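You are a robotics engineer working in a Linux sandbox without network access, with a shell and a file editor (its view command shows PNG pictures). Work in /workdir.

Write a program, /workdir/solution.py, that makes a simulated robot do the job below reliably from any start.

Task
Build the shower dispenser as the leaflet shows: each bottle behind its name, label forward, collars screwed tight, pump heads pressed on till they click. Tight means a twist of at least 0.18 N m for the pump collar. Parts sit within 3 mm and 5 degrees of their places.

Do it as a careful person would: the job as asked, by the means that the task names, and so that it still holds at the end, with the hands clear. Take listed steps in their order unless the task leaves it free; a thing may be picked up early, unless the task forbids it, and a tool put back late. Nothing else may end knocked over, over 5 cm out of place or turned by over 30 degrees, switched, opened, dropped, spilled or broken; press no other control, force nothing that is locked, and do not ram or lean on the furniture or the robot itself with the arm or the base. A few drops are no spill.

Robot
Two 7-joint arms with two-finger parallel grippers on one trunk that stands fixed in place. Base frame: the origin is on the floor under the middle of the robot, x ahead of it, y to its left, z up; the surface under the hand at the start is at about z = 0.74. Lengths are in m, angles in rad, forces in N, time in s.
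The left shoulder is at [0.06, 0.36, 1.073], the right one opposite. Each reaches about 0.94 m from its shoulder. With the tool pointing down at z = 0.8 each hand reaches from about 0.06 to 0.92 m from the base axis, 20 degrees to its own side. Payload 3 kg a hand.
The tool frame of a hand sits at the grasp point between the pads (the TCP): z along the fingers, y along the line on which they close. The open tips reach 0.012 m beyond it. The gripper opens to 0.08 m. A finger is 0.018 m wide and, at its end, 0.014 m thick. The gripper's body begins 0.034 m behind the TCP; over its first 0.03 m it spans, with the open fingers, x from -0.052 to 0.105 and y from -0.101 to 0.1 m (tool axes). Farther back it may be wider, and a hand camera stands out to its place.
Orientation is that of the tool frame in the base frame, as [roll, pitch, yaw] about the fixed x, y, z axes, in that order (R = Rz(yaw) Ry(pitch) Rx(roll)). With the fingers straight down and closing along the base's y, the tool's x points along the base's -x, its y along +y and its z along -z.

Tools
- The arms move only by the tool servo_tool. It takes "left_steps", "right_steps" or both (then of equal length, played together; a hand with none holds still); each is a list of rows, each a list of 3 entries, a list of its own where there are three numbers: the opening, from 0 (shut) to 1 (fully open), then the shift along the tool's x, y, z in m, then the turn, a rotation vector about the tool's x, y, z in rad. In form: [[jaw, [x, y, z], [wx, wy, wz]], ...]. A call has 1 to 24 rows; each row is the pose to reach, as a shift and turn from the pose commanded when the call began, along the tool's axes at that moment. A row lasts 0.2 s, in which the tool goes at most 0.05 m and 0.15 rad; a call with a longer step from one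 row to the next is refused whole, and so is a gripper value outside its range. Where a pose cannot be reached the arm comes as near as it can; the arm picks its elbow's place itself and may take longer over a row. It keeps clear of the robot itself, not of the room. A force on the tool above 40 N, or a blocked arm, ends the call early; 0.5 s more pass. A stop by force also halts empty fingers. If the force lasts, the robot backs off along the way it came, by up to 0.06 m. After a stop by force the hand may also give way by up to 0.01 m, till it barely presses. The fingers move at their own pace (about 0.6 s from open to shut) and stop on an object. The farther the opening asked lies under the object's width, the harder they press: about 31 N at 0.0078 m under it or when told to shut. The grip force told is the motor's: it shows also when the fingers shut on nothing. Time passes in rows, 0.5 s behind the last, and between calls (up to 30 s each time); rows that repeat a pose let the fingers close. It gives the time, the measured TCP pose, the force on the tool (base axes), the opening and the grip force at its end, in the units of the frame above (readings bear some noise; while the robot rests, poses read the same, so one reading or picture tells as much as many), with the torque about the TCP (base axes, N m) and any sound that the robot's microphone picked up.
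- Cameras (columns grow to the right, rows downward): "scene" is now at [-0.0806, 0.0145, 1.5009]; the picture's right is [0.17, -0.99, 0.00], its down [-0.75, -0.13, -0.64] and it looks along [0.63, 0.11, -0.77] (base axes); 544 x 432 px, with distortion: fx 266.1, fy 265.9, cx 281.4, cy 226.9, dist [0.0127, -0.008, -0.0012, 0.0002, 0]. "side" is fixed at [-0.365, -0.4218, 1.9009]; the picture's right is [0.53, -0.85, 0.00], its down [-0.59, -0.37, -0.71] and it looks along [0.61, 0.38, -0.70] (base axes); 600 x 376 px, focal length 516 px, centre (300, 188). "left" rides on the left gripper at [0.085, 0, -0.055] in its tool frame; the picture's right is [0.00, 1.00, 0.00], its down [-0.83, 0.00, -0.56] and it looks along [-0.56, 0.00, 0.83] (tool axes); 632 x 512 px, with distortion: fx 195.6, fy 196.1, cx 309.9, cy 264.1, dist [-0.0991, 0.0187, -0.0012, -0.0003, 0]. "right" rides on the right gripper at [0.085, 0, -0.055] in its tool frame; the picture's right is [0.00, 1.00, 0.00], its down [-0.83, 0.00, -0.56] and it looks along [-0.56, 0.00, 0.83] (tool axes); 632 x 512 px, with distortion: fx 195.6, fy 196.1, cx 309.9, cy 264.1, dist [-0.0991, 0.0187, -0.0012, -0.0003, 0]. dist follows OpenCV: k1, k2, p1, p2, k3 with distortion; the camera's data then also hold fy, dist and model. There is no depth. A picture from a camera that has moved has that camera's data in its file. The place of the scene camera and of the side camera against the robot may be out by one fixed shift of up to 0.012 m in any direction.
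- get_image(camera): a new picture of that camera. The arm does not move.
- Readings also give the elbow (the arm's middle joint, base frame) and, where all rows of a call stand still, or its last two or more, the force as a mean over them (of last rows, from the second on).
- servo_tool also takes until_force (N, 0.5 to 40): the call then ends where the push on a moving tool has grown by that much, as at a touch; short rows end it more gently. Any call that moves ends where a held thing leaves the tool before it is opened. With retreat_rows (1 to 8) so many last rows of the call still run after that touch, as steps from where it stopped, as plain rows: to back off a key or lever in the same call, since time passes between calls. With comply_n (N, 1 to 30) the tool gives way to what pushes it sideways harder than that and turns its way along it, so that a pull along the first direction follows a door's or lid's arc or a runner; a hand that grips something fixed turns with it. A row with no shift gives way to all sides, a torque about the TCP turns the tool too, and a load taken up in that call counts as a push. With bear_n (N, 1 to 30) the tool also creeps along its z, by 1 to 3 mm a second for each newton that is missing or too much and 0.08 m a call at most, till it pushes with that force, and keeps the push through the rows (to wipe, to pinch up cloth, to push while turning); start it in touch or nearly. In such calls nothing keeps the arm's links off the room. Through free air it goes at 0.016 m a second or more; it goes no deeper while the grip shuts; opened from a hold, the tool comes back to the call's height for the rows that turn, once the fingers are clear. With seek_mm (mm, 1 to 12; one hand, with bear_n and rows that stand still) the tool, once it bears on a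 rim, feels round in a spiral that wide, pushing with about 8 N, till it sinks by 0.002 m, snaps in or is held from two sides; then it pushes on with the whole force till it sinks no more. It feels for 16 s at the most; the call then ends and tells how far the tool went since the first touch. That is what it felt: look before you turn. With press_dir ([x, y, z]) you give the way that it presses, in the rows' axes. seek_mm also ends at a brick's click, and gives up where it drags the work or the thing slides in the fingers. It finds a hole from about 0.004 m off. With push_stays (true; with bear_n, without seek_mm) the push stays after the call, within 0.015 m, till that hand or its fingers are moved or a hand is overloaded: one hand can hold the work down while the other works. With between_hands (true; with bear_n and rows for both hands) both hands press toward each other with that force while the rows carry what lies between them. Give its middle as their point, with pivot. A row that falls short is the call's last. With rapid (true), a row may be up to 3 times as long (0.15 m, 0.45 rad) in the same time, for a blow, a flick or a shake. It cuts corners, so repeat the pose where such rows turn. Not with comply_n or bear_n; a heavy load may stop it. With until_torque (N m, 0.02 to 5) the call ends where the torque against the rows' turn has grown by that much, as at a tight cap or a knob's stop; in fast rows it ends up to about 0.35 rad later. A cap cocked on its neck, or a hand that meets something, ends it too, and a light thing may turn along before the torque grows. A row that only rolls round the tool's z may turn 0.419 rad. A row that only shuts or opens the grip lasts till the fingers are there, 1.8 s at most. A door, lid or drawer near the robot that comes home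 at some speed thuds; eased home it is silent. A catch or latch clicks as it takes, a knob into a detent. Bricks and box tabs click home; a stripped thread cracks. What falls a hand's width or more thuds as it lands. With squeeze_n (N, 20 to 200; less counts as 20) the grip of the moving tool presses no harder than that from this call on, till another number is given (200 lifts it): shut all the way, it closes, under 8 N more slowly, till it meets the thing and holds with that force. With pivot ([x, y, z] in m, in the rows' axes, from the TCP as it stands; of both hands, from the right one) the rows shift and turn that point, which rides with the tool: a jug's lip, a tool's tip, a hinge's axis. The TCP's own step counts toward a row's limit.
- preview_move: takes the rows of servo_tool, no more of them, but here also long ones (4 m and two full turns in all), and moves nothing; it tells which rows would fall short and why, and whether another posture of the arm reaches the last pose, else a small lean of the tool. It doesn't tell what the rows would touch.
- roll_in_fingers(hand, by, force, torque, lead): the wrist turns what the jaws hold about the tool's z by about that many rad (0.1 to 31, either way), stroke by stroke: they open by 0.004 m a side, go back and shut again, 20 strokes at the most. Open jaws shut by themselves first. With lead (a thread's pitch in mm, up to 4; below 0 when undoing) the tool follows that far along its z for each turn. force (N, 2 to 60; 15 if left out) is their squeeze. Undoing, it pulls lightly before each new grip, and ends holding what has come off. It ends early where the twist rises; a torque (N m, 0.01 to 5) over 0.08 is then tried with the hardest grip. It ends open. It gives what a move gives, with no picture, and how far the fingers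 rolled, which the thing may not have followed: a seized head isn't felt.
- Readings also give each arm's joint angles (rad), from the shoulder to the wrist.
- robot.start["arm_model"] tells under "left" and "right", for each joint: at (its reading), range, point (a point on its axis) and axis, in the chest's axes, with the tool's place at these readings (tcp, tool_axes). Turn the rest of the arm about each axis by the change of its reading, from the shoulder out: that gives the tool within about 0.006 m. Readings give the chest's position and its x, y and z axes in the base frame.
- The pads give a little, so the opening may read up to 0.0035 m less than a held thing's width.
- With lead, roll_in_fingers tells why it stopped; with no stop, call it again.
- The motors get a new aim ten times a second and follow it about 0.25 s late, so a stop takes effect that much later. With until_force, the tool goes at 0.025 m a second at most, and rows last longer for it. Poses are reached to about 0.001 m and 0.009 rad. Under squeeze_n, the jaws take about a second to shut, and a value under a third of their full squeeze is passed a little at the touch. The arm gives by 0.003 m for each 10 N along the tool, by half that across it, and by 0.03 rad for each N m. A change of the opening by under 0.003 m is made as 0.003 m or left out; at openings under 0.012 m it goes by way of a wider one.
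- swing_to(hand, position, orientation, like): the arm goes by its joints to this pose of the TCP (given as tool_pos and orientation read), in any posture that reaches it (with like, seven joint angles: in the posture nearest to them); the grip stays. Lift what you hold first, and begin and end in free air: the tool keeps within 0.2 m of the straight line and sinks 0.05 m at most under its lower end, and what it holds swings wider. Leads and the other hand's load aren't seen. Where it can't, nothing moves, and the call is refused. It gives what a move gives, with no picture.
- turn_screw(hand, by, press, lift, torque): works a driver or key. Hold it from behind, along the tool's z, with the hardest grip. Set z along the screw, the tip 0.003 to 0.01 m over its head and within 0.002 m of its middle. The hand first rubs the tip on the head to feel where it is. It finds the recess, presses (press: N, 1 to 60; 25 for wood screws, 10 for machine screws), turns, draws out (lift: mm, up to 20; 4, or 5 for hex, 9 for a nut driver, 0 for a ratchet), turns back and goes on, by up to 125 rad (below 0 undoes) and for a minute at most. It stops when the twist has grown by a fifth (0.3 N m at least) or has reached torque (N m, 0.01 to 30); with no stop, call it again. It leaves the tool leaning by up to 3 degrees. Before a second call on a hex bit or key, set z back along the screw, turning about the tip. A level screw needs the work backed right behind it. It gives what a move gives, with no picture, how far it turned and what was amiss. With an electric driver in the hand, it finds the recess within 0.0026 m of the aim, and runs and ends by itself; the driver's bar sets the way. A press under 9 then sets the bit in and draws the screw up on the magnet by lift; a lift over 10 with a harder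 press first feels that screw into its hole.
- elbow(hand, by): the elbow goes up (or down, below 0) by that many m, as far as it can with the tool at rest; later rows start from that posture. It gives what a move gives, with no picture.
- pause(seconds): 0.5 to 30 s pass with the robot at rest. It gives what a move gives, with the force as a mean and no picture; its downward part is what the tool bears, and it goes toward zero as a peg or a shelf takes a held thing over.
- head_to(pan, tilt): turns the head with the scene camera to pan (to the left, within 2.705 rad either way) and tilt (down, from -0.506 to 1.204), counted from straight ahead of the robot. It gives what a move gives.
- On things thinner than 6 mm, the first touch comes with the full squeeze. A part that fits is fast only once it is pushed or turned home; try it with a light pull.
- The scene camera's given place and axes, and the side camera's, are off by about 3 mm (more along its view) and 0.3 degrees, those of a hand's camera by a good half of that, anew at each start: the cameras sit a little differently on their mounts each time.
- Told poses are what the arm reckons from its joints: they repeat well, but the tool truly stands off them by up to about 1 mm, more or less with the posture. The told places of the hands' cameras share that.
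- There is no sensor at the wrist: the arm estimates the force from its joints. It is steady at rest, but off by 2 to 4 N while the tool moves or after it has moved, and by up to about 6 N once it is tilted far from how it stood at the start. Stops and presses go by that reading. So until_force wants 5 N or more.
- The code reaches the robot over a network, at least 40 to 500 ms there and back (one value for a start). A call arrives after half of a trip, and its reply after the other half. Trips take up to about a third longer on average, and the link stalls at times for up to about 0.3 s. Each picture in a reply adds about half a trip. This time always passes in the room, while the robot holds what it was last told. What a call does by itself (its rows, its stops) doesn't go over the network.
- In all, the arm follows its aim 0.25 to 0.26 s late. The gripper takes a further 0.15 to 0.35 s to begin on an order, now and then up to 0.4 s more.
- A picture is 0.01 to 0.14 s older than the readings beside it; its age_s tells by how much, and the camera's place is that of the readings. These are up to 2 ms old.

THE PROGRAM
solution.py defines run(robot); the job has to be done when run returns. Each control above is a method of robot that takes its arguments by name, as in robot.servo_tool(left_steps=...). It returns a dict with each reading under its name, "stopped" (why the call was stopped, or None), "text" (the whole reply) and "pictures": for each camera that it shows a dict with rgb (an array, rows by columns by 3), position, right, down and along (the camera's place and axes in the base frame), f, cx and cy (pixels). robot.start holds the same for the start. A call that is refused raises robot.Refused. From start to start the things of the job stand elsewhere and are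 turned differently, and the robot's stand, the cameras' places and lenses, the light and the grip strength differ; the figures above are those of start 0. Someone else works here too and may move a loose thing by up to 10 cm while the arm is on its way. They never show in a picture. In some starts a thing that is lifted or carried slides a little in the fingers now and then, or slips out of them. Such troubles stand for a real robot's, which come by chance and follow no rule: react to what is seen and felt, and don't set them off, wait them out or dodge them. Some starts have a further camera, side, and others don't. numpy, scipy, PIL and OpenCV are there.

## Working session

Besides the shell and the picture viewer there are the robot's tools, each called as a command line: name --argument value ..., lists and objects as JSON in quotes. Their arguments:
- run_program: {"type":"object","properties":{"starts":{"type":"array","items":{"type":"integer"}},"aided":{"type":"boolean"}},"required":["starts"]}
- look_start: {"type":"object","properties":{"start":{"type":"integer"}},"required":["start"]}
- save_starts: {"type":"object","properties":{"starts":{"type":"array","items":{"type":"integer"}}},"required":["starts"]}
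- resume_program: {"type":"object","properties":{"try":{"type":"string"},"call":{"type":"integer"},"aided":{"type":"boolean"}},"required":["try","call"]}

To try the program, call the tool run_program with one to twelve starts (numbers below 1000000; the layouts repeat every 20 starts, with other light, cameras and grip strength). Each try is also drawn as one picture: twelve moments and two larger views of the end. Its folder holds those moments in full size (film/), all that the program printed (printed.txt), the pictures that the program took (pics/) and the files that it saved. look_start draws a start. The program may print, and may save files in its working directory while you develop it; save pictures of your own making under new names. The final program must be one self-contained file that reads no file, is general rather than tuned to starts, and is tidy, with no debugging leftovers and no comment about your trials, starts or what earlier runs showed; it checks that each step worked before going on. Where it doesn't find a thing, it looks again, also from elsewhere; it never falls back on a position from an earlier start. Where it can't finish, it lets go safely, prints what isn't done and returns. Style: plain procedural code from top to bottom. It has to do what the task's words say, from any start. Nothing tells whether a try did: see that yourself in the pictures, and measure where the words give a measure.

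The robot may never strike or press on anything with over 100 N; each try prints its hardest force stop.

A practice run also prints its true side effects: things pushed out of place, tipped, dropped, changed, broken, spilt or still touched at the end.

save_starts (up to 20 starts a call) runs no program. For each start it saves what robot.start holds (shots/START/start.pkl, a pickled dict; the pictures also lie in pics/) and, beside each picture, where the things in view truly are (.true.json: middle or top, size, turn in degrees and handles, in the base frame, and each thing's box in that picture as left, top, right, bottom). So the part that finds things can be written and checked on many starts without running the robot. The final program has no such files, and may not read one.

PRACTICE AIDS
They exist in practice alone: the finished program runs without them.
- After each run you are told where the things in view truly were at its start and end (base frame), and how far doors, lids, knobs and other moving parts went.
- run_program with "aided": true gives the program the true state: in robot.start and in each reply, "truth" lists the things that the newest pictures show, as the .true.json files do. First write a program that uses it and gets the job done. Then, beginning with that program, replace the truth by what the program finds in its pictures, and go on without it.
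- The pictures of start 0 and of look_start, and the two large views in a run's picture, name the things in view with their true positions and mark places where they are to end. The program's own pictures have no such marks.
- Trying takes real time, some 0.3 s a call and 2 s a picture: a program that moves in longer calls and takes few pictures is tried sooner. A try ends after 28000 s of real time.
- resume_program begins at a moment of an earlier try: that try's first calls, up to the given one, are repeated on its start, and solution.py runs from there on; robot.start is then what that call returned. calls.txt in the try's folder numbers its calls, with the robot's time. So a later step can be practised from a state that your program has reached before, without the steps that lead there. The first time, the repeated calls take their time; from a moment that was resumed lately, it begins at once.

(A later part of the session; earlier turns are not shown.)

```bash
cd /workdir && cat build.sh && wc -l src/*.py && cat src/a_base.py src/b_shapes.py
```

```text
#!/bin/bash
cd /workdir
if [ "$1" = dev ]; then cat src/[a-z]_*.py src/dev.py > solution.py; else cat src/[a-z]_*.py > solution.py; fi
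python3 -m py_compile solution.py && wc -l solution.py; rm -rf __pycache__
  149 src/a_base.py
  265 src/aided1.py
   93 src/b_shapes.py
  251 src/c_vision.py
  153 src/d_parts.py
  135 src/dev.py
  199 src/e_plan.py
  124 src/f_move.py
  407 src/g_steps.py
  127 src/v0.py
 1903 total
"""Builds the shower dispenser as its leaflet shows.

Order of work: three bottles into the caddy, the locking bar over their necks, three pumps,
three collars screwed tight, three pump heads pressed on.

Everything is found by laying models of the parts on the edges in the hand cameras' pictures.
Poses are 4 x 4 matrices in the base frame. The kit frame lies on the board under the middle of
the caddy, with the name plates toward -x. A part's frame lies in the middle of its foot, with
its label or spout toward -x.
"""
from itertools import product
from types import SimpleNamespace

import cv2
import numpy as np
from numpy.linalg import inv, norm
from scipy.spatial.transform import Rotation

DEG = np.pi / 180
HANDS = ('left', 'right')
SIDE = {'left': 1, 'right': -1}
DOWN = np.diag([-1.0, 1.0, -1.0, 1.0])

# What the program knows at present: the robot, its last reply, the kit, the parts, the hands.
world = SimpleNamespace()


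class Trouble(Exception):
    """A step did not go as it should."""


# ---------------------------------------------------------------- poses and solids

def shift(x=0.0, y=0.0, z=0.0):
    T = np.eye(4)
    T[:3, 3] = x, y, z
    return T


def spin(x=0.0, y=0.0, z=0.0):
    T = np.eye(4)
    T[:3, :3] = cv2.Rodrigues(np.array([x, y, z], float))[0]
    return T


def twist(d):
    return shift(*d[:3]) @ spin(*d[3:])


def untwist(T):
    return np.r_[T[:3, 3], Rotation.from_matrix(T[:3, :3]).as_rotvec()]


def apply(T, P):
    return P @ T[:3, :3].T + T[:3, 3]


def wrap(angle):
    return (angle + np.pi) % (2 * np.pi) - np.pi


def yaw_of(T):
    return np.arctan2(T[1, 0], T[0, 0])


def lean_of(T):
    return np.arccos(np.clip(T[2, 2], -1, 1))


def grid(*axes):
    return np.stack(np.meshgrid(*axes, indexing='ij'), -1).reshape(-1, len(axes))


def span(reach, step):
    return step * np.arange(-round(reach / step), round(reach / step) + 1)


def box(x, y, z0, z1, at=np.eye(4)):
    """A solid is (is it round, pose of its middle, half sizes)."""
    return False, at @ shift(z=(z0 + z1) / 2), np.array([x, y, z1 - z0]) / 2


def rod(diameter, z0, z1, at=np.eye(4)):
    return True, at @ shift(z=(z0 + z1) / 2), np.array([diameter, diameter, z1 - z0]) / 2


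def placed(solids, T):
    return [(is_round, T @ middle, half) for is_round, middle, half in solids]


def line_points(a, b, step):
    """Rows of point and tangent along a line."""
    a, b = np.array(a, float), np.array(b, float)
    n = max(1, round(norm(b - a) / step))
    points = a + np.outer((np.arange(n) + 0.5) / n, b - a)
    return np.hstack([points, np.tile((b - a) / norm(b - a), (n, 1))])


def carried(T, edges):
    return np.hstack([apply(T, edges[:, :3]), edges[:, 3:] @ T[:3, :3].T])


def rims(solid, step):
    """Points and tangents on the sharp edges of a solid; a flat one has a single rim."""
    is_round, T, (a, b, c) = solid
    levels = (c, -c) if c else (0,)
    if is_round:
        t = np.linspace(0, 2 * np.pi, max(10, int(2 * np.pi * a / step)), endpoint=False)
        lines = [np.c_[a * np.cos(t), a * np.sin(t), 0 * t + z, -np.sin(t), np.cos(t), 0 * t] for z in levels]
    else:
        corners = [(a, b), (-a, b), (-a, -b), (a, -b)]
        lines = [line_points((*corners[i - 1], z), (*corners[i], z), step) for i in range(4) for z in levels]
        lines += [line_points((x, y, -c), (x, y, c), step) for x, y in corners if c]
    return carried(T, np.vstack(lines))


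def flanks(solid, eye, step):
    """Points and tangents on the two lines that bound a rod as seen from eye."""
    _, T, (radius, _, c) = solid
    x, y, _ = (eye - T[:3, 3]) @ T[:3, :3]
    aside = np.arccos(min(1, radius / max(np.hypot(x, y), 1e-9)))
    feet = [(radius * np.cos(t), radius * np.sin(t)) for t in np.arctan2(y, x) + np.array([aside, -aside])]
    return carried(T, np.vstack([line_points((*foot, -c), (*foot, c), step) for foot in feet]))


def hidden(P, eye, solids, grow):
    """Which points have one of the solids between them and the eye."""
    out = np.zeros(len(P), bool)
    for is_round, T, half in solids:
        half = half + grow
        p = (P - T[:3, 3]) @ T[:3, :3]
        d = (eye - T[:3, 3]) @ T[:3, :3] - p + 1e-12
        t0, t1 = (-half - p) / d, (half - p) / d
        enter, leave = np.minimum(t0, t1).max(1), np.maximum(t0, t1).min(1)
        if is_round:
            a, b = (d[:, :2] ** 2).sum(1), (p[:, :2] * d[:, :2]).sum(1)
            root = np.sqrt(np.maximum(b * b - a * ((p[:, :2] ** 2).sum(1) - half[0] ** 2), 0))
            enter, leave = np.maximum(enter, (-b - root) / a), np.minimum(leave, (-b + root) / a)
        out |= np.maximum(enter, 0) < np.minimum(leave, 1)
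    return out


def ring(diameter, z, at=np.eye(4)):
    return rod(diameter, z, z, at)


def model(step, sharp=(), blunt=(), marks=()):
    """A shape made of solids with sharp rims, solids without, and flat marks on them."""
    return dict(step=step, solids=[*sharp, *blunt], edges=np.vstack([rims(s, step) for s in (*sharp, *marks)]))


# ---------------------------------------------------------------- the kit and the hand

SLOTS = (-0.068, 0.0, 0.068)
POSTS = (-0.105, 0.105)
RACK = box(0.036, 0.1696, 0, 0.0798, shift(0.06, -0.24))
FIXTURES = [RACK] + [box(0.05, 0.007, 0, 0.008, shift(-0.14, y)) for y in (-0.034, 0.034)]
LEAFLET = box(0.4, 1.2, 0, 0.3, shift(0.42))
BOARD = model(0.006, [box(0.319, 0.699, -0.012, 0, shift(-0.03))] + FIXTURES,
              marks=[box(0.3126, 0.6926, 0, 0, shift(-0.03))])
CADDY = model(0.006, [box(0.062, 0.236, 0, 0.0297)] + [rod(0.0078, 0.0297, 0.13, shift(0, y)) for y in POSTS],
              marks=[box(0.0395, 0.0476, 0.0297, 0.0297, shift(0, y)) for y in SLOTS])
SPOUT = shift(z=0.0137) @ spin(y=-90 * DEG)
SHAPES = {
    'bottle': model(0.003, [box(0.0374, 0.0454, 0, 0.0948), rod(0.0259, 0.0948, 0.1162)],
                    marks=[ring(0.0175, 0.1162)]),
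    'bar': model(0.004, [box(0.0397, 0.2355, 0, 0.008)],
                 marks=[ring(0.0289, 0.008, shift(0, y)) for y in SLOTS]
                 + [ring(0.0092, 0.008, shift(0, y)) for y in POSTS]),
    'pump': model(0.002, [rod(0.0117, 0.078, 0.0961)],
                  [rod(0.0047, 0, 0.05), rod(0.0152, 0.055, 0.0765), rod(0.0251, 0.0765, 0.078),
                   rod(0.0068, 0.0961, 0.1031)], [ring(0.0251, 0.078), ring(0.0052, 0.1041)]),
    'collar': model(0.002, [], [rod(0.034, 0.0008, 0.0138)],
                    [ring(0.0332, 0.0003), ring(0.0334, 0.0143), ring(0.0129, 0.0143)]),
    'head': model(0.002, [], [rod(0.0203, 0, 0.0168), rod(0.0052, 0.009, 0.0276, SPOUT)],
                  [ring(0.0202, 0), ring(0.0179, 0.0181),
                   ring(0.0052, 0.0103, SPOUT), ring(0.0052, 0.0276, SPOUT)]),
}

# How each kind of part is handled.
#   width: across the grip           tips: heights of the finger tips over the part's foot
#   ways: turns of the hand about the part (None: any)
#   alike: turns after which the part looks the same (None: any)
#   seat: height of its foot in the dispenser, over the board
#   above: how far over its seat it is lined up     slack: how far over it it may be let go
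KINDS = {
    'bottle': SimpleNamespace(width=0.026, tips=[0.097], ways=None, alike=[0], seat=0.007, above=0.03, slack=0.004),
    'bar': SimpleNamespace(width=0.04, tips=[-0.005, 0.0015], ways=[90, 270], alike=[0, 180], seat=0.102,
                           above=0.035, slack=0.005),
    'pump': SimpleNamespace(width=0.012, tips=[0.08], ways=None, alike=None, seat=0.047, above=0.084, slack=0.005),
    'collar': SimpleNamespace(width=0.034, tips=[0.002], ways=None, alike=None, seat=0.12, above=0.036, slack=0.02),
    'head': SimpleNamespace(width=0.0204, tips=[0.002], ways=[0, 180], alike=[0], seat=0.143, above=0.015,
                            slack=0.007),
}
SCREWED_SEAT = 0.114
PITCH = 0.003

# Where parts are kept in the kit, and how they lie once they have fallen over.
STORES = {'bar': [shift(-0.14, 0, 0.008)], 'pump': [shift(0.06, y, 0.004) for y in (-0.18, -0.24, -0.3)]}
LYING = {
    'bottle': [shift(z=0.019) @ spin(y=90 * DEG) @ shift(z=-0.055), shift(z=0.023) @ spin(x=90 * DEG) @ shift(z=-0.055)],
    'pump': [shift(z=0.0125) @ spin(y=82.5 * DEG) @ shift(z=-0.077)],
}

# The outline of one black finger pad as the hand's camera sees it, from the pad's gripping face.
PAD = np.vstack([line_points(a, b, 0.0005) for a, b in (
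    ((-0.009, 0.002, -0.0054), (-0.009, 0.0065, -0.0054)),
    ((0.009, 0.002, 0.0092), (0.009, 0.007, 0.0092)),
    ((-0.007, 0.008, -0.006), (0.006, 0.008, -0.006)),
    ((0.0089, 0.0094, -0.004), (0.0089, 0.0093, 0.007)))])


def pad_edges(opening):
    edges = carried(shift(y=opening / 2), PAD)
    return np.vstack([edges, edges * [1, -1, 1, 1, -1, 1]])


def hand_solids(opening):
    """What of the hand can stand in its own camera's way."""
    tips = [box(0.019, 0.015, -0.0065, 0.0095, shift(y=s * (opening / 2 + 0.007))) for s in (1, -1)]
    roots = [box(0.022, 0.024, -0.04, -0.003, shift(y=s * (opening / 2 + 0.019))) for s in (1, -1)]
    return tips + roots + [box(0.05, 0.22, -0.1, -0.029)]


def shell(x0, x1, y0, y1, z0, z1, step):
    """Points on the sides and the leading face of a block in the tool frame."""
    P = grid(*[np.linspace(a, b, int((b - a) / step) + 2) for a, b in ((x0, x1), (y0, y1), (z0, z1))])
    return P[np.isin(P[:, 0], (x0, x1)) | np.isin(P[:, 1], (y0, y1)) | (P[:, 2] == z1)]


PALM = np.vstack([shell(-0.024, 0.024, -0.104, 0.104, -0.1, -0.034, 0.01),
                  shell(-0.033, 0.033, -0.035, 0.035, -0.115, -0.08, 0.012),
                  shell(-0.045, 0.045, -0.045, 0.045, -0.2, -0.115, 0.02),
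                  shell(-0.053, -0.03, -0.017, 0.017, -0.086, -0.044, 0.012),
                  shell(0.06, 0.113, -0.015, 0.015, -0.087, -0.05, 0.01)])
FINGER = np.vstack([grid(np.linspace(-0.009, 0.009, 5), np.linspace(0, 0.014 + 0.26 * (0.012 - z), 4), [z])
                    for z in np.linspace(0.012, -0.034, 10)])


def hand_points(opening):
    finger = FINGER + [0, opening / 2, 0]
    return np.vstack([PALM, finger, finger * [1, -1, 1]])
```

```bash
cd /workdir && cat src/c_vision.py src/d_parts.py
```

```text
# ---------------------------------------------------------------- edges in pictures

COARSE = ((8, (4, 3, 2)), (5, (2, 1.5, 1)), (3, (1, 0.7, 0.6)), (2, (0.6, 0.6)))
FINE = COARSE[1:]


def camera_pose(picture):
    T = shift(*picture['position'])
    axes = np.array([picture['right'], picture['down'], picture['along']]).T
    T[:3, :3] = Rotation.from_matrix(axes).as_matrix()
    return T


def make_view(picture, hand, tool, opening):
    """A picture with its camera, and a field of its edges' directions as doubled angles."""
    smooth = cv2.GaussianBlur(np.asarray(picture['rgb'], np.float32), (0, 0), 0.7)
    gx, gy = (cv2.Sobel(smooth, -1, dx, 1 - dx, scale=1 / 8) for dx in (1, 0))
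    xx, yy, xy = (gx * gx).sum(2), (gy * gy).sum(2), (gx * gy).sum(2)
    field = np.dstack([yy - xx, -2 * xy]) / (xx + yy + faint(smooth.mean(2)) ** 2)[..., None]
    view = dict(hand=hand, tool=tool, opening=opening, smooth=smooth, dist=[float(k) for k in picture['dist']],
                focal=np.float32([picture['f'], picture['fy']]), centre=np.float32([picture['cx'], picture['cy']]))
    for solid in hand_solids(opening):
        corners = pixels(view, apply(inv(world.mount[hand]), rims(solid, 0.005)[:, :3]))
        cv2.fillConvexPoly(field, cv2.convexHull(np.clip(corners, -2000, 2000).astype(np.int32)), (0, 0))
    view['field'] = cv2.GaussianBlur(field, (0, 0), 1.0)
    return view


def faint(brightness):
    """The slope at which an edge counts half."""
    return 0.05 * brightness + 1.2


def camera_of(view):
    return view['tool'] @ world.mount[view['hand']]


def pixels(view, C):
    """Pixel positions of points given in the camera's axes."""
    k1, k2, p1, p2, k3 = view['dist']
    z = np.maximum(C[..., 2], 1e-3)
    x, y = np.clip(C[..., 0] / z, -4, 4), np.clip(C[..., 1] / z, -4, 4)
    r = x * x + y * y
    g = 1 + r * (k1 + r * (k2 + r * k3))
    return np.stack([x * g + 2 * p1 * x * y + p2 * (r + 2 * x * x),
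                     y * g + 2 * p2 * x * y + p1 * (r + 2 * y * y)], -1) * view['focal'] + view['centre']


def sample(image, uv):
    return cv2.remap(image, uv.astype(np.float32), None, cv2.INTER_LINEAR)


def colours(view, P):
    return sample(view['smooth'], pixels(view, apply(inv(camera_of(view)), P))[None])[0]


def in_sight(P, view, blockers):
    """Which points the picture shows, past the hand itself and the given solids."""
    camera = camera_of(view)
    C = apply(inv(camera), P)
    uv = pixels(view, C)
    inside = (C[:, 2] > 0.02) & (uv > 8).all(1) & (uv < np.array(view['smooth'].shape[1::-1]) - 9).all(1)
    fingers = placed(hand_solids(view['opening']), view['tool'])
    return inside & ~hidden(P, camera[:3, 3], blockers + fingers, 0.0004)


def outline(shape, pose, eye):
    """The edges that a shape turns toward the eye."""
    eye = apply(inv(pose), eye)
    edges = np.vstack([shape['edges']] + [flanks(s, eye, shape['step']) for s in shape['solids'] if s[0]])
    return carried(pose, edges[~hidden(edges[:, :3], eye, shape['solids'], -0.0002)])


def shown_edges(shape, pose, view, blockers):
    edges = outline(shape, pose, camera_of(view)[:3, 3])
    return edges[in_sight(edges[:, :3], view, blockers)]


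def matches(view, edges, reach):
    """For each model point: how a shift of it moves it across its edge (px per m), and the
    offsets (px) and strengths of the picture's edges on that cross line."""
    camera = camera_of(view)
    C = apply(inv(camera), edges[:, :3])
    uv = pixels(view, C)
    J = np.stack([pixels(view, C + 1e-5 * axis) - uv for axis in camera[:3, :3]], -1) / 1e-5
    along = np.einsum('nij,nj->ni', J, edges[:, 3:])
    along /= norm(along, axis=1, keepdims=True) + 1e-9
    across = along[:, ::-1] * [1, -1]
    s = np.arange(-reach - 1.0, reach + 1.1, 0.5)
    line = uv[:, None] + across[:, None] * s[:, None]
    profile = sum(sample(view['smooth'], line + k * along[:, None]) for k in (-1, 0, 1)) / 3
    slope = norm(profile[:, 2:] - profile[:, :-2], axis=2)
    a, b, c = slope[:, :-2], slope[:, 1:-1], slope[:, 2:]
    peak = (b > a) & (b >= c)
    offset = peak * (s[2:-2] + 0.25 * (a - c) / np.minimum(a - 2 * b + c, -1e-6))
    strength = peak * b ** 2 / (b ** 2 + faint(profile[:, 2:-2].mean(2)) ** 2)
    return np.einsum('ni,nij->nj', across, J), offset, strength


def levers(frame, edges, rate):
    """How the points' offsets change with a small shift and turn in the axes of frame."""
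    rate = rate @ frame[:3, :3]
    return np.hstack([rate, np.cross(apply(inv(frame), edges[:, :3]), rate)])


def settle(rows, sigma, gone, spreads):
    """The robust least squares step that lays model points on picture edges, held back by a
    prior of width sigma, and how well each point then lies on an edge."""
    J, offset, strength = (np.vstack(part) for part in zip(*rows))
    stiffness = 1 / np.square(sigma)
    step = np.zeros(len(sigma))
    for spread in spreads:
        weight = strength * np.exp(-0.5 * ((offset - (J @ step)[:, None]) / spread) ** 2)
        total = weight.sum(1)
        A = J * (total / (total + 0.15))[:, None]
        target = (weight * offset).sum(1) / (total + 1e-9)
        step = np.linalg.solve(A.T @ J + np.diag(stiffness), A.T @ target - stiffness * gone)
    return step, weight.max(1)


def fit(shape, pose, views, blockers, frame, sigma, schedule=FINE):
    """Moves pose, within sigma in the axes of frame, till the shape lies on the pictures' edges.
    Gives the pose, the share of the shown edges that the pictures bear out, and how much of the
    shape they show, 1 being about one whole view."""
    gone = np.zeros(6)
    for reach, spreads in schedule:
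        rows = []
        for view in views:
            edges = shown_edges(shape, pose, view, blockers)
            if len(edges):
                rate, offset, strength = matches(view, edges, reach)
                rows.append((levers(frame, edges, rate), offset, strength))
        if not rows:
            return pose, 0.0, 0.0
        step, support = settle(rows, sigma, gone, spreads)
        pose = frame @ twist(step) @ inv(frame) @ pose
        frame = frame @ twist(step)
        gone += step
    return pose, support.mean(), len(support) / len(outline(shape, pose, camera_of(view)[:3, 3]))


def sweep(shape, pose, shifts, view):
    """How well the shape's edges lie along the picture's at each shift from pose."""
    camera = camera_of(view)
    edges = outline(shape, pose, camera[:3, 3])
    edges = carried(inv(camera), edges[::1 + len(edges) // 90])
    along = pixels(view, edges[:, :3] + 1e-4 * edges[:, 3:]) - pixels(view, edges[:, :3])
    angle = 2 * np.arctan2(along[:, 1], along[:, 0])
    C = np.float32(edges[:, None, :3]) + np.float32(shifts @ camera[:3, :3])
    field = sample(view['field'], pixels(view, C))
    return (np.cos(angle) @ field[..., 0] + np.sin(angle) @ field[..., 1]) / len(edges)


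def search(shape, turns, spots, views, count, apart, cell=0.07):
    """The best poses among all turns at all spots, no two nearer than apart."""
    cells = np.unique((spots - spots.min(0)) // cell, axis=0, return_inverse=True)[1].ravel()
    scores = np.zeros((len(turns), len(spots)))
    for index in range(cells.max() + 1):
        members = cells == index
        middle = spots[members].mean(0)
        for i, turn in enumerate(turns):
            scores[i, members] = sum(sweep(shape, shift(*middle) @ turn, spots[members] - middle, view)
                                     for view in views)
    best, poses = scores.max(0), []
    while len(poses) < count and best.max() > 0:
        j = best.argmax()
        poses.append(shift(*spots[j]) @ turns[scores[:, j].argmax()])
        best[norm(spots - spots[j], axis=1) <= apart] = 0
    return poses


# ---------------------------------------------------------------- the kit and the cameras

def solids_of(things):
    return [s for t in things if t.pose is not None for s in placed(SHAPES[t.kind]['solids'], t.pose)]


def blockers_for(thing):
    return (placed(FIXTURES, world.kit) + placed(CADDY['solids'], world.caddy)
            + solids_of(t for t in world.things if t is not thing))


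def kit_model(caddy=np.eye(4)):
    """The board with the caddy at the given pose on it."""
    return dict(BOARD, solids=BOARD['solids'] + placed(CADDY['solids'], caddy),
                edges=np.vstack([BOARD['edges'], carried(caddy, CADDY['edges'])]))


def find_kit(views):
    """The kit's pose on the table, or None."""
    turns = [spin(z=yaw) for yaw in span(30 * DEG, 3 * DEG)]
    spots = grid(np.arange(0.4, 0.92, 0.008), span(0.36, 0.008), [0.752])
    fits = [fit(kit_model(), pose, views, [], pose, [0.02, 0.02, 0.005, 1e-5, 1e-5, 0.05], COARSE)
            for pose in search(kit_model(), turns, spots, views, 4, 0.012, 0.2)]
    pose, support, _ = max(fits, key=lambda f: f[1], default=(None, 0, 0))
    return pose if support > 0.3 else None


def calibrate(hand, views, kit_sigma):
    """Finds how the camera really sits on the hand, from its own pads and from the kit.
    Gives the kit's pose as this arm reckons it."""
    sigma = np.r_[0.002, 0.002, 0.004, 0.004, 0.004, 0.004, [kit_sigma] * 3, 1e-5, 1e-5, 5 * kit_sigma]
    kit, gone = world.kit, np.zeros(12)
    for reach, spreads in ((10, (6, 5, 4)),) + COARSE + COARSE[-1:]:
        rows = []
        for view in views:
            kit_edges = shown_edges(kit_model(), kit, view, [])
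            pads = carried(view['tool'], pad_edges(view['opening']))
            for edges, on_kit in ((kit_edges, 1), (pads, 0)):
                rate, offset, strength = matches(view, edges, reach)
                J = np.hstack([-levers(camera_of(view), edges, rate), on_kit * levers(kit, edges, rate)])
                rows.append((J, offset, strength))
        step, support = settle(rows, sigma, gone, spreads)
        world.mount[hand] = world.mount[hand] @ twist(step[:6])
        kit = kit @ twist(step[6:])
        gone += step
    if support.mean() < 0.35:
        raise Trouble('the kit does not look as it should')
    return kit


def align(view):
    """Takes the arm's small error of place out of a view, by the kit that it shows."""
    kit, _, _ = fit(kit_model(inv(world.kit) @ world.caddy), world.kit, [view], solids_of(world.things),
                    view['tool'], [0.0005] * 3 + [0.0015] * 3, COARSE[2:])
    correction = world.kit @ inv(kit)
    view['tool'] = correction @ view['tool']
    return correction


def follow_caddy(view):
    """Measures the caddy, which stands loose on the board, and moves along what sits in it.
    Gives that move, or None if the picture doesn't show the caddy."""
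    inside = [t for t in world.things if t.slot is not None]
    shape = dict(CADDY, solids=CADDY['solids'] + placed(solids_of(inside), inv(world.caddy)))
    blockers = placed(FIXTURES, world.kit) + solids_of(t for t in world.things if t.slot is None)
    pose, support, _ = fit(shape, world.caddy, [view], blockers, world.caddy, [0.0004] * 2 + [1e-5] * 3 + [0.005])
    if support < 0.35:
        turns = [spin(z=yaw_of(world.caddy) + yaw) for yaw in span(45 * DEG, 3 * DEG)]
        spots = apply(world.caddy, grid(span(0.12, 0.003), span(0.12, 0.003), [0]))
        pose, support, _ = max((fit(shape, guess, [view], blockers, guess, [0.004] * 2 + [1e-5] * 3 + [0.05], COARSE)
                                for guess in [pose] + search(shape, turns, spots, [view], 5, 0.01)),
                               key=lambda f: f[1])
        if support < 0.35:
            return None
    change, world.caddy = pose @ inv(world.caddy), pose
    for thing in inside:
        thing.pose = change @ thing.pose
    return change


# ---------------------------------------------------------------- the parts in pictures

SURE = 0.42


def redness(P, views, blockers):
    """How much redder than green the pictures are at these points."""
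    seen = [colours(view, P)[in_sight(P, view, blockers)] for view in views]
    red, green, _ = np.log(np.median(np.vstack(seen + [np.ones((1, 3))]), 0) + 1)
    return red - green


def bottle_hue(pose, views, blockers):
    body = apply(pose, grid(span(0.012, 0.012), span(0.015, 0.015), [0.01, 0.025, 0.085, 0.09]))
    board = apply(world.kit, grid(np.arange(-0.17, 0.12, 0.02), span(0.32, 0.02), [0]))
    own = placed(SHAPES['bottle']['solids'], pose)
    return redness(body, views, blockers) - redness(board, views, blockers + own)


def read_label(bottle, view):
    """Weighs which broad face bears the print, and turns the bottle's frame to have it at -x."""
    eye = apply(inv(bottle.pose), camera_of(view)[:3, 3]) - [0, 0, 0.058]
    side = np.sign(eye[0])
    facing = (abs(eye[0]) - 0.019) / norm(eye)
    face = apply(bottle.pose, grid([side * 0.019], span(0.014, 0.002), np.arange(0.022, 0.089, 0.002)))
    seen = in_sight(face, view, blockers_for(bottle)).reshape(15, -1)
    count = seen.sum(0)
    shade = np.log(colours(view, face) + 10).reshape(15, -1, 3)
    profile = (shade * seen[..., None]).sum(0) / np.maximum(count, 1)[:, None]
    usable = np.minimum(np.minimum(count[4:], count[2:-2]), count[:-4]) >= 8
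    if facing < 0.25 or usable.sum() < 15:
        return
    print_marks = norm(profile[4:] - 2 * profile[2:-2] + profile[:-4], axis=1)[usable].mean()
    bottle.label_weight -= side * facing * np.clip(np.log(print_marks / 0.045), -1, 1)
    if bottle.label_weight < 0:
        bottle.pose = bottle.pose @ spin(z=np.pi)
        bottle.label_weight *= -1


def fit_resting(thing, pose, views, schedule=FINE, height=0.0001):
    """Fits a part that stands or lies still near pose."""
    shape = SHAPES[thing.kind]
    lean = 0.03 if lean_of(pose) > 10 * DEG or thing.kind == 'bar' else 0.004
    if lean > 0.01:
        height = max(height, 0.001)
    middle = apply(pose, shape['edges'][:, :3].mean(0))
    return fit(shape, pose, views, blockers_for(thing), shift(*middle),
               [0.004, 0.004, height, lean, lean, 0.2], schedule)


def overlaps(thing, pose):
    """Whether the part at pose would take up the room of another."""
    core = np.vstack([apply(middle, grid(*[span(0.6, 0.3)] * 3) * half)
                      for _, middle, half in placed(SHAPES[thing.kind]['solids'], pose)])
    return any((np.abs(apply(inv(middle), core)) < 0.7 * half).all(1).any()
               for _, middle, half in solids_of(t for t in world.things if t is not thing))


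def recognise(thing, guesses, views):
    """Gives the part the guessed pose that the pictures bear out best, if any."""
    best = (SURE, None)
    for guess in guesses:
        pose, support, shown = fit_resting(thing, guess, views, COARSE)
        if support <= best[0] or shown < 0.55 or overlaps(thing, pose):
            continue
        if thing.hue is not None:
            hue = bottle_hue(pose, views, blockers_for(thing))
            if min((t for t in world.things if t.hue is not None), key=lambda t: abs(t.hue - hue)) is not thing:
                continue
        best = (support, pose)
    thing.pose = best[1]
    return thing.pose is not None


def ground_spots(centre, reach):
    """A fine grid of the free places on the board and the table round a point."""
    spots = grid(np.arange(-0.26, 0.2, 0.004), span(0.44, 0.004), [0])
    spots[(np.abs(spots[:, 0] + 0.03) > 0.16) | (np.abs(spots[:, 1]) > 0.35), 2] = -0.012
    spots = apply(world.kit, spots)
    for _, middle, half in placed([RACK], world.kit) + placed(CADDY['solids'], world.caddy):
        spots = spots[(np.abs(apply(inv(middle), spots))[:, :2] > half[:2]).any(1)]
    return spots[norm(spots[:, :2] - centre[:2], axis=1) < reach]


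def guesses_on_ground(kind, rests, views, centre, reach):
    """The likeliest poses of a part in one of the given rests, turned any way."""
    upright = len(rests) == 1 and lean_of(rests[0]) == 0
    step = {'bar': 4, 'collar': 360}.get(kind, 15 if upright else 8)
    yaws = np.arange(0, 180 if upright and kind in ('bar', 'bottle') else 360, step) * DEG
    spots = ground_spots(centre, reach)
    if not len(spots):
        return []
    return [pose for rest in rests
            for pose in search(SHAPES[kind], [spin(z=yaw) @ rest for yaw in yaws], spots, views, 8, 0.012)]


def locate(things, views, centre, reach):
    """Looks for parts of one kind where they are kept, then standing, then lying within reach of centre."""
    kind = things[0].kind
    standing = [] if kind == 'pump' else [np.eye(4)] + [shift(z=0.008)] * (kind == 'bar')
    for rests in [None] + [[rest] for rest in standing] + [LYING.get(kind, [])]:
        missing = [t for t in things if t.pose is None]
        if not missing:
            break
        if rests is None:
            guesses = [world.kit @ store for store in STORES.get(kind, [])]
        else:
            guesses = guesses_on_ground(kind, rests, views, centre, reach)
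        for thing in missing:
            if recognise(thing, guesses, views) and kind == 'bottle':
                thing.label_weight = 0
                for view in views:
                    read_label(thing, view)


def fit_seated(thing, seat, views):
    """The pose and support of a part that should rest on its seat, or has stuck on its way there."""
    spots = seat[:3, 3] + grid(span(0.002, 0.001), span(0.002, 0.001), np.arange(-0.007, 0.025, 0.001))
    guesses = search(SHAPES[thing.kind], [shift(*-seat[:3, 3]) @ seat], spots, views, 3, 0.002)
    height = {'bottle': 0.0005, 'pump': 0.0005}.get(thing.kind, 0.001)
    fits = [fit_resting(thing, guess, views, height=height) for guess in [seat] + guesses]
    return max(fits, key=lambda f: f[1] + 0.04 * (f is fits[0]))[:2]


def grip_frame(tool, pose):
    """A frame on the part's axis between the pads: y along their closing line, z along the axis."""
    y, axis = tool[:3, 1], pose[:3, 2]
    x = np.cross(y, axis) / norm(np.cross(y, axis))
    frame = shift(*(pose[:3, 3] + axis * ((tool[:3, 3] - pose[:3, 3]) @ axis)))
    frame[:3, :3] = np.array([x, y, np.cross(x, y)]).T
    return frame


def fit_held(thing, view):
    """The pose of the part in the fingers: as it was gripped, unless a slid one fits clearly better."""
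    shape, blockers = SHAPES[thing.kind], blockers_for(thing)
    frame = grip_frame(view['tool'], thing.pose)
    swivels = thing.kind in ('bottle', 'head')
    gripped = fit(shape, thing.pose, [view], blockers, frame,
                  [0.0004, 0.0002, 0.0002, 0.006, 0.006, 0.05 if swivels else 0.003])
    about_grip = [shift(*-frame[:3, 3]) @ frame @ spin(y=pitch) @ spin(z=yaw) @ inv(frame) @ thing.pose
                  for pitch in span(21 * DEG, 3 * DEG) for yaw in span(30 * DEG * swivels, 6 * DEG)]
    spots = apply(frame, grid(span(0.007, 0.001), [0], np.arange(-0.011, 0.004, 0.001)))
    slid = max((fit(shape, guess, [view], blockers, grip_frame(view['tool'], guess),
                    [0.002, 0.0003, 0.002, 0.008, 0.06, 0.1 if swivels else 0.003])
                for guess in [thing.pose] + search(shape, about_grip, spots, [view], 3, 0.002)),
               key=lambda f: f[1])
    pose, support, _ = slid if slid[1] > gripped[1] + 0.06 else gripped
    if support < 0.33:
        raise Trouble(f'the {thing.kind} is not seen in the fingers')
    return pose
```

```bash
cd /workdir && cat src/e_plan.py src/f_move.py
```

```text
# ---------------------------------------------------------------- reach, room and grasps

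def shoulder(hand):
    return np.array([0.06, 0.36 * SIDE[hand], 1.073])


def bearing(hand, point):
    x, y, _ = point - shoulder(hand)
    return np.arctan2(y, x)


def easy_yaw(hand, point):
    """The hand's turn that leaves the last joint in the middle of its range."""
    return bearing(hand, point) - SIDE[hand] * 45 * DEG


def hand_pose(point, yaw, tilt=0.0):
    """Fingers down; at yaw 0 they close along y, with the camera on the robot's side."""
    return shift(*point) @ spin(z=yaw) @ spin(y=tilt) @ DOWN


def split(hand, T):
    """Position, yaw and lean of a tool pose, such that blending them keeps the wrist in its range."""
    axis = np.cross([0, 0, -1], T[:3, 2])
    lean = axis * np.arctan2(norm(axis), -T[2, 2]) / max(norm(axis), 1e-12)
    easy = easy_yaw(hand, T[:3, 3])
    yaw = easy + wrap(yaw_of(spin(*-lean) @ T @ DOWN) - easy)
    return np.r_[T[:3, 3], yaw, apply(spin(z=-yaw), lean)[:2]]


def join(v):
    return shift(*v[:3]) @ spin(z=v[3]) @ spin(v[4], v[5]) @ DOWN


def stretch(hand, T):
    """The distance from the shoulder to the wrist that a tool pose asks for."""
    d = T[:3, 3] - 0.207 * T[:3, 2] - shoulder(hand)
    along = d @ T[:3, 2]
    return np.hypot(np.sqrt(d @ d - along * along) - 0.088, along)


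def obstacles(thing):
    """All else as upright prisms: frame, half lengths, corner radius and top."""
    prisms = []
    for is_round, T, half in blockers_for(thing) + placed([LEAFLET], world.kit):
        longest = T[:3, np.argmax(half * norm(T[:2, :3], axis=0))]
        frame = shift(*T[:3, 3]) @ spin(z=np.arctan2(longest[1], longest[0]))
        a, b, c = np.abs(frame[:3, :3].T @ T[:3, :3]) @ half
        radius = min(a, b) if is_round and abs(T[2, 2]) > 0.9 else 0
        prisms.append((frame, a - radius, b - radius, radius, T[2, 3] + c))
    return prisms


def clearance(P, prisms):
    """The least gap, up to 0.03 m, between points and prisms; a gap in height counts threefold."""
    least, low, centre = 0.03, P[:, 2].min(), P[:, :2].mean(0)
    for frame, a, b, radius, top in prisms:
        if top > low - least / 3 and np.hypot(*(frame[:2, 3] - centre)) < 0.2 + a + b:
            near = P[P[:, 2] < top + least / 3]
            x, y = np.abs((near[:, :2] - frame[:2, 3]) @ frame[:2, :2]).T
            aside = np.hypot(np.maximum(x - a, 0), np.maximum(y - b, 0)) - radius
            least = min(least, np.maximum(aside, 3 * (near[:, 2] - top)).min())
    return least


def pose_cost(hand, T, points, prisms, lift=0.0):
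    """How awkward a tool pose is: endless where the arm can't take it or the hand has no room."""
    if T[2, 2] > -np.cos(56 * DEG) or abs(T[2, 1]) > np.sin(14 * DEG):
        return np.inf
    reach = max(stretch(hand, T), stretch(hand, shift(z=lift) @ T))
    heading = bearing(hand, T[:3, 3])
    wrist = SIDE[hand] * (split(hand, T)[3] - heading)
    wound = abs(wrist + 45 * DEG)
    # The elbow swings outward as the wrist winds up; it has to stay over the work place.
    ahead = np.interp(norm(T[:2, 3] - shoulder(hand)[:2]), (0.5, 0.8), (0.12, 0.29))
    elbow = 0.36 + ahead * SIDE[hand] * np.sin(heading) + max(0, 0.02 - 0.033 * wrist) * np.cos(heading)
    room = SIDE[hand] * world.kit[1, 3] + 0.415
    if reach > 0.707 or wound > 138 * DEG or elbow > max(0.35, room + 0.03):
        return np.inf
    P = apply(T, points)
    gap = clearance(P, prisms)
    if gap < 0.002 or P[:, 2].min() < world.kit[2, 3] + 0.0008 or P[:len(PALM), 2].min() < world.kit[2, 3] + 0.004:
        return np.inf
    return (150 * max(0, reach - 0.69) + 4 * max(0, wound - 110 * DEG) + 50 * max(0, elbow - room)
            + 400 * max(0, 0.012 - gap) + 0.2 * abs(wrist + 0.4))


def ceiling(thing):
    """A height at which a foot or finger passes over everything else."""
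    return max(prism[-1] for prism in obstacles(thing)[:-1]) + 0.015


def hold_pose(tip, yaw, tilt):
    """The tool pose in a part's frame that has the finger tips at the given height on it."""
    return hand_pose((0, 0, tip + 0.007 * np.cos(tilt) + 0.009 * abs(np.sin(tilt))), yaw, tilt) @ shift(z=-0.005)


def plan_grasp(thing, goal, alike):
    """The easiest way to take a part and set it down at goal, or at goal turned by one of alike.
    Where room is short the hand leans, or stands aside so that one finger draws the part in."""
    kind, prisms, top = KINDS[thing.kind], obstacles(thing), ceiling(thing)
    yaws = np.arange(0, 360, 5)
    ways = yaws if kind.ways is None else kind.ways
    asides = (0, -0.01, 0.01, -0.018, 0.018) if thing.kind in ('collar', 'head') else (0,)
    hands = [h for h in HANDS if (inv(world.kit) @ thing.pose)[1, 3] * SIDE[h] > -0.1]
    options = sorted((abs(tilt) / 10 + 200 * abs(aside) + kind.tips.index(tip), hand, tip, tilt * DEG, aside)
                     for hand, tip, tilt, aside in product(hands, kind.tips, span(55, 5), asides))
    best = SimpleNamespace(cost=np.inf)
    for base, hand, tip, tilt, aside in options:
        if base > best.cost - 0.5:
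            break
        opening = kind.width + (0.016 if thing.kind in ('collar', 'head') else 0.024) + 2 * abs(aside)
        if aside:
            opening -= 0.006
        wide, narrow = hand_points(opening), hand_points(kind.width + 0.01)
        holds = {yaw: hold_pose(tip, yaw * DEG, tilt) for yaw in yaws}
        puts = {}
        for way in ways:
            take = holds[way] @ shift(y=aside)
            cost = base + pose_cost(hand, thing.pose @ take, wide, prisms, top - thing.pose[2, 3])
            for turn in (yaws if alike is None else alike) if cost < best.cost else ():
                yaw = (way + turn) % 360
                if yaw not in puts:
                    puts[yaw] = pose_cost(hand, goal @ holds[yaw], narrow, prisms, top - goal[2, 3])
                total = cost + puts[yaw] + 0.3 * abs(wrap(yaw_of(thing.pose) - yaw_of(goal) - turn * DEG))
                if total < best.cost:
                    best = SimpleNamespace(cost=total, hand=hand, take=take, opening=opening,
                                           goal=goal @ spin(z=turn * DEG))
    return best


def plan_relay(thing, goal):
    """The easiest way to stand a part on a free place, turned such that it can be taken on to goal."""
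    alike, prisms, start = KINDS[thing.kind].alike, obstacles(thing), thing.pose
    if thing.kind in STORES:
        places = [world.kit @ store for store in STORES[thing.kind] if not overlaps(thing, world.kit @ store)]
    else:
        spots = apply(world.kit, grid(np.arange(-0.15, 0.1, 0.03), span(0.3, 0.03), [0]))
        spots = [p for p in spots if clearance(p + grid(span(0.03, 0.01), span(0.03, 0.01), [0]), prisms) > 0.025]
        between = (start[:3, 3] + apply(goal, np.array([-0.15, 0, 0]))) / 2
        places = [shift(*spot) @ spin(z=yaw_of(goal) + turn)
                  for spot in sorted(spots, key=lambda p: norm(p - between))[:12:2]
                  for turn in span(120 * DEG * bool(alike), 40 * DEG)]
    best = SimpleNamespace(cost=np.inf)
    for place in places:
        thing.pose = place
        onward = plan_grasp(thing, goal, alike).cost
        thing.pose = start
        if onward < best.cost:
            relay = plan_grasp(thing, place, alike)
            relay.cost += onward
            best = min(best, relay, key=lambda grasp: grasp.cost)
    if np.isinf(best.cost):
        raise Trouble(f'there is no way to take the {thing.kind}')
    return best


def viewpoint(hand, point, yaw):
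    """A tool pose in easy reach from which the camera looks down on a point of the board."""
    inward = shoulder(hand) + [0.4, -0.2 * SIDE[hand], 0] - point
    inward = np.r_[inward[:2] / norm(inward[:2]), 0]
    above = np.r_[point[:2], world.kit[2, 3] + 0.2]
    options = [(hand_pose(above + pull * inward, yaw + turn), 20 * pull + 2 * abs(turn))
               for pull in np.arange(0, 0.35, 0.03) for turn in span(60 * DEG, 20 * DEG)]
    points, prisms = hand_points(0.08), obstacles(None)
    return min(options, key=lambda option: option[1] + pose_cost(hand, option[0], points, prisms))[0]


def plan_strokes(collar):
    """The hand with the widest free arc round a collar, and that arc's ends."""
    point, prisms = np.r_[collar.pose[:2, 3], world.kit[2, 3] + 0.127], obstacles(collar)
    points, best = hand_points(0.042), (-np.inf,)
    for hand in HANDS:
        bonus = 0.5 * (hand == world.busy) - 100 * max(0, stretch(hand, hand_pose(point, 0)) - 0.69)
        low = None
        for yaw in easy_yaw(hand, point) + span(120 * DEG, 5 * DEG):
            T = hand_pose(point, yaw)
            if np.isinf(pose_cost(hand, T, points, prisms, 0.05)) or clearance(apply(T, points), prisms) < 0.0035:
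                low = None
                continue
            low = yaw if low is None else low
            if 30 * DEG < yaw - low < 202 * DEG:
                best = max(best, (yaw - low + bonus, hand, low, yaw))
    if len(best) == 1:
        raise Trouble('there is no room to turn a collar')
    return best[1:]


def plan_press(point):
    """The hand and the pose with which the shut fingers come straight down on a point most easily."""
    points, prisms = hand_points(0), obstacles(None)
    cost, hand, yaw = min((pose_cost(hand, hand_pose(point, yaw), points, prisms, 0.04) + abs(yaw)
                           + 0.7 * (hand != world.busy), hand, yaw)
                          for hand in HANDS for yaw in span(60 * DEG, 15 * DEG))
    if np.isinf(cost):
        raise Trouble('a pump head is out of reach')
    return hand, hand_pose(point, yaw)


# ---------------------------------------------------------------- moving and looking

def reading(hand, name):
    return world.reply[f'{hand}_{name}']


def tool_pose(hand):
    """The measured tool pose, with the correction from the hand's last picture."""
    T = shift(*reading(hand, 'tool_pos'))
    T[:3, :3] = Rotation.from_euler('xyz', reading(hand, 'orientation')).as_matrix()
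    return world.correction[hand] @ T


def servo(hand, poses, opening=None, **options):
    """One call of rows; tells whether it ended at a touch that was asked for."""
    if opening is not None:
        world.opening[hand] = min(opening, 0.08)
    steps = [untwist(inv(world.aim[hand]) @ T) for T in poses]
    rows = [[float(world.opening[hand] / 0.08), d[:3].tolist(), d[3:].tolist()] for d in steps]
    world.reply = world.robot.servo_tool(**{f'{hand}_steps': rows}, **options)
    stopped = world.reply['stopped']
    short = any('out of reach' in name for name in world.reply)
    world.aim[hand] = tool_pose(hand) if stopped or short else poses[-1]
    if stopped and 'asked' not in stopped:
        raise Trouble(stopped)
    miss = untwist(inv(world.aim[hand]) @ poses[-1])
    if not stopped and (norm(miss[:3]) > 0.008 or norm(miss[3:]) > 0.06):
        raise Trouble('the arm does not reach')
    return bool(stopped)


def move(hand, T, opening=None, step=0.045, **options):
    """Goes straight to T in rows of at most step; tells whether a touch ended it."""
    while True:
        start = split(hand, world.aim[hand])
        d = split(hand, T) - start
        turn = 0.4 if np.abs(d[[0, 1, 2, 4, 5]]).max() < 1e-6 else min(0.14, 4.5 * step + 0.01)
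        n = int(max(norm(d[:3]) / step, (abs(d[3]) + norm(d[4:])) / turn)) + 1
        touched = servo(hand, [join(start + d * (i + 1) / n) for i in range(min(n, 24))], opening, **options)
        if touched or n <= 24:
            return touched


def rise(hand, by, step=0.045):
    move(hand, shift(z=by) @ world.aim[hand], step=step)


def set_jaws(hand, opening, **options):
    servo(hand, [world.aim[hand]], opening, **options)


def wait(seconds):
    world.reply = world.robot.pause(seconds=seconds)


def travel(hand, T, opening=None):
    """Goes up, over everything on the board, and down to T; more slowly with a part in hand."""
    points = hand_points(0.08)
    if world.held:
        points = np.vstack([points, apply(world.in_hand, SHAPES[world.held.kind]['edges'][:, :3])])
    hang = max(-(points @ pose[2, :3]).min() for pose in (world.aim[hand], T))
    height = max(ceiling(world.held) + hang, T[2, 3])
    lift, cruise = (0.016, 0.03) if world.held else (0.045, 0.045)
    if world.aim[hand][2, 3] < height - 0.002:
        rise(hand, height - world.aim[hand][2, 3], lift)
    move(hand, shift(z=height - T[2, 3]) @ T, opening, cruise)
    if T[2, 3] < height - 0.0005:
        move(hand, T, step=cruise)


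def park(hand):
    travel(hand, world.kit @ hand_pose((-0.15, 0.28 * SIDE[hand], 0.3), 0))


def use(hand):
    """Only one hand is over the work at a time."""
    if world.busy not in (None, hand):
        park(world.busy)
    world.busy = hand


def snapshot(hand):
    """A picture from the hand at rest, placed by the arm's readings."""
    wait(0.7)
    picture = world.robot.get_image(camera=hand)['pictures'][hand]
    world.aim[hand] = tool_pose(hand)
    world.mount.setdefault(hand, inv(world.aim[hand]) @ camera_pose(picture))
    return make_view(picture, hand, world.aim[hand], reading(hand, 'opening'))


def look(hand):
    """A picture placed by the kit in it, which also corrects the hand's own place."""
    world.correction[hand] = world.bias[hand]
    view = snapshot(hand)
    if world.held:
        world.held.pose = view['tool'] @ world.in_hand
    world.correction[hand] = align(view) @ world.bias[hand]
    world.aim[hand] = view['tool']
    if world.held:
        world.held.pose = view['tool'] @ world.in_hand
    return view


def look_at_caddy(hand):
    """A picture from over the caddy, and how the caddy has shifted since it was last seen."""
    for _ in range(2):
        view = look(hand)
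        change = follow_caddy(view)
        if change is not None:
            return view, change
        rise(hand, 0.04, 0.016)
    raise Trouble('the caddy is not to be seen')


def views_from(hand, places, take=look):
    """Pictures from over each (point, yaw)."""
    use(hand)
    views = []
    for point, yaw in places:
        travel(hand, viewpoint(hand, point, yaw), 0.08)
        views.append(take(hand))
    return views
```

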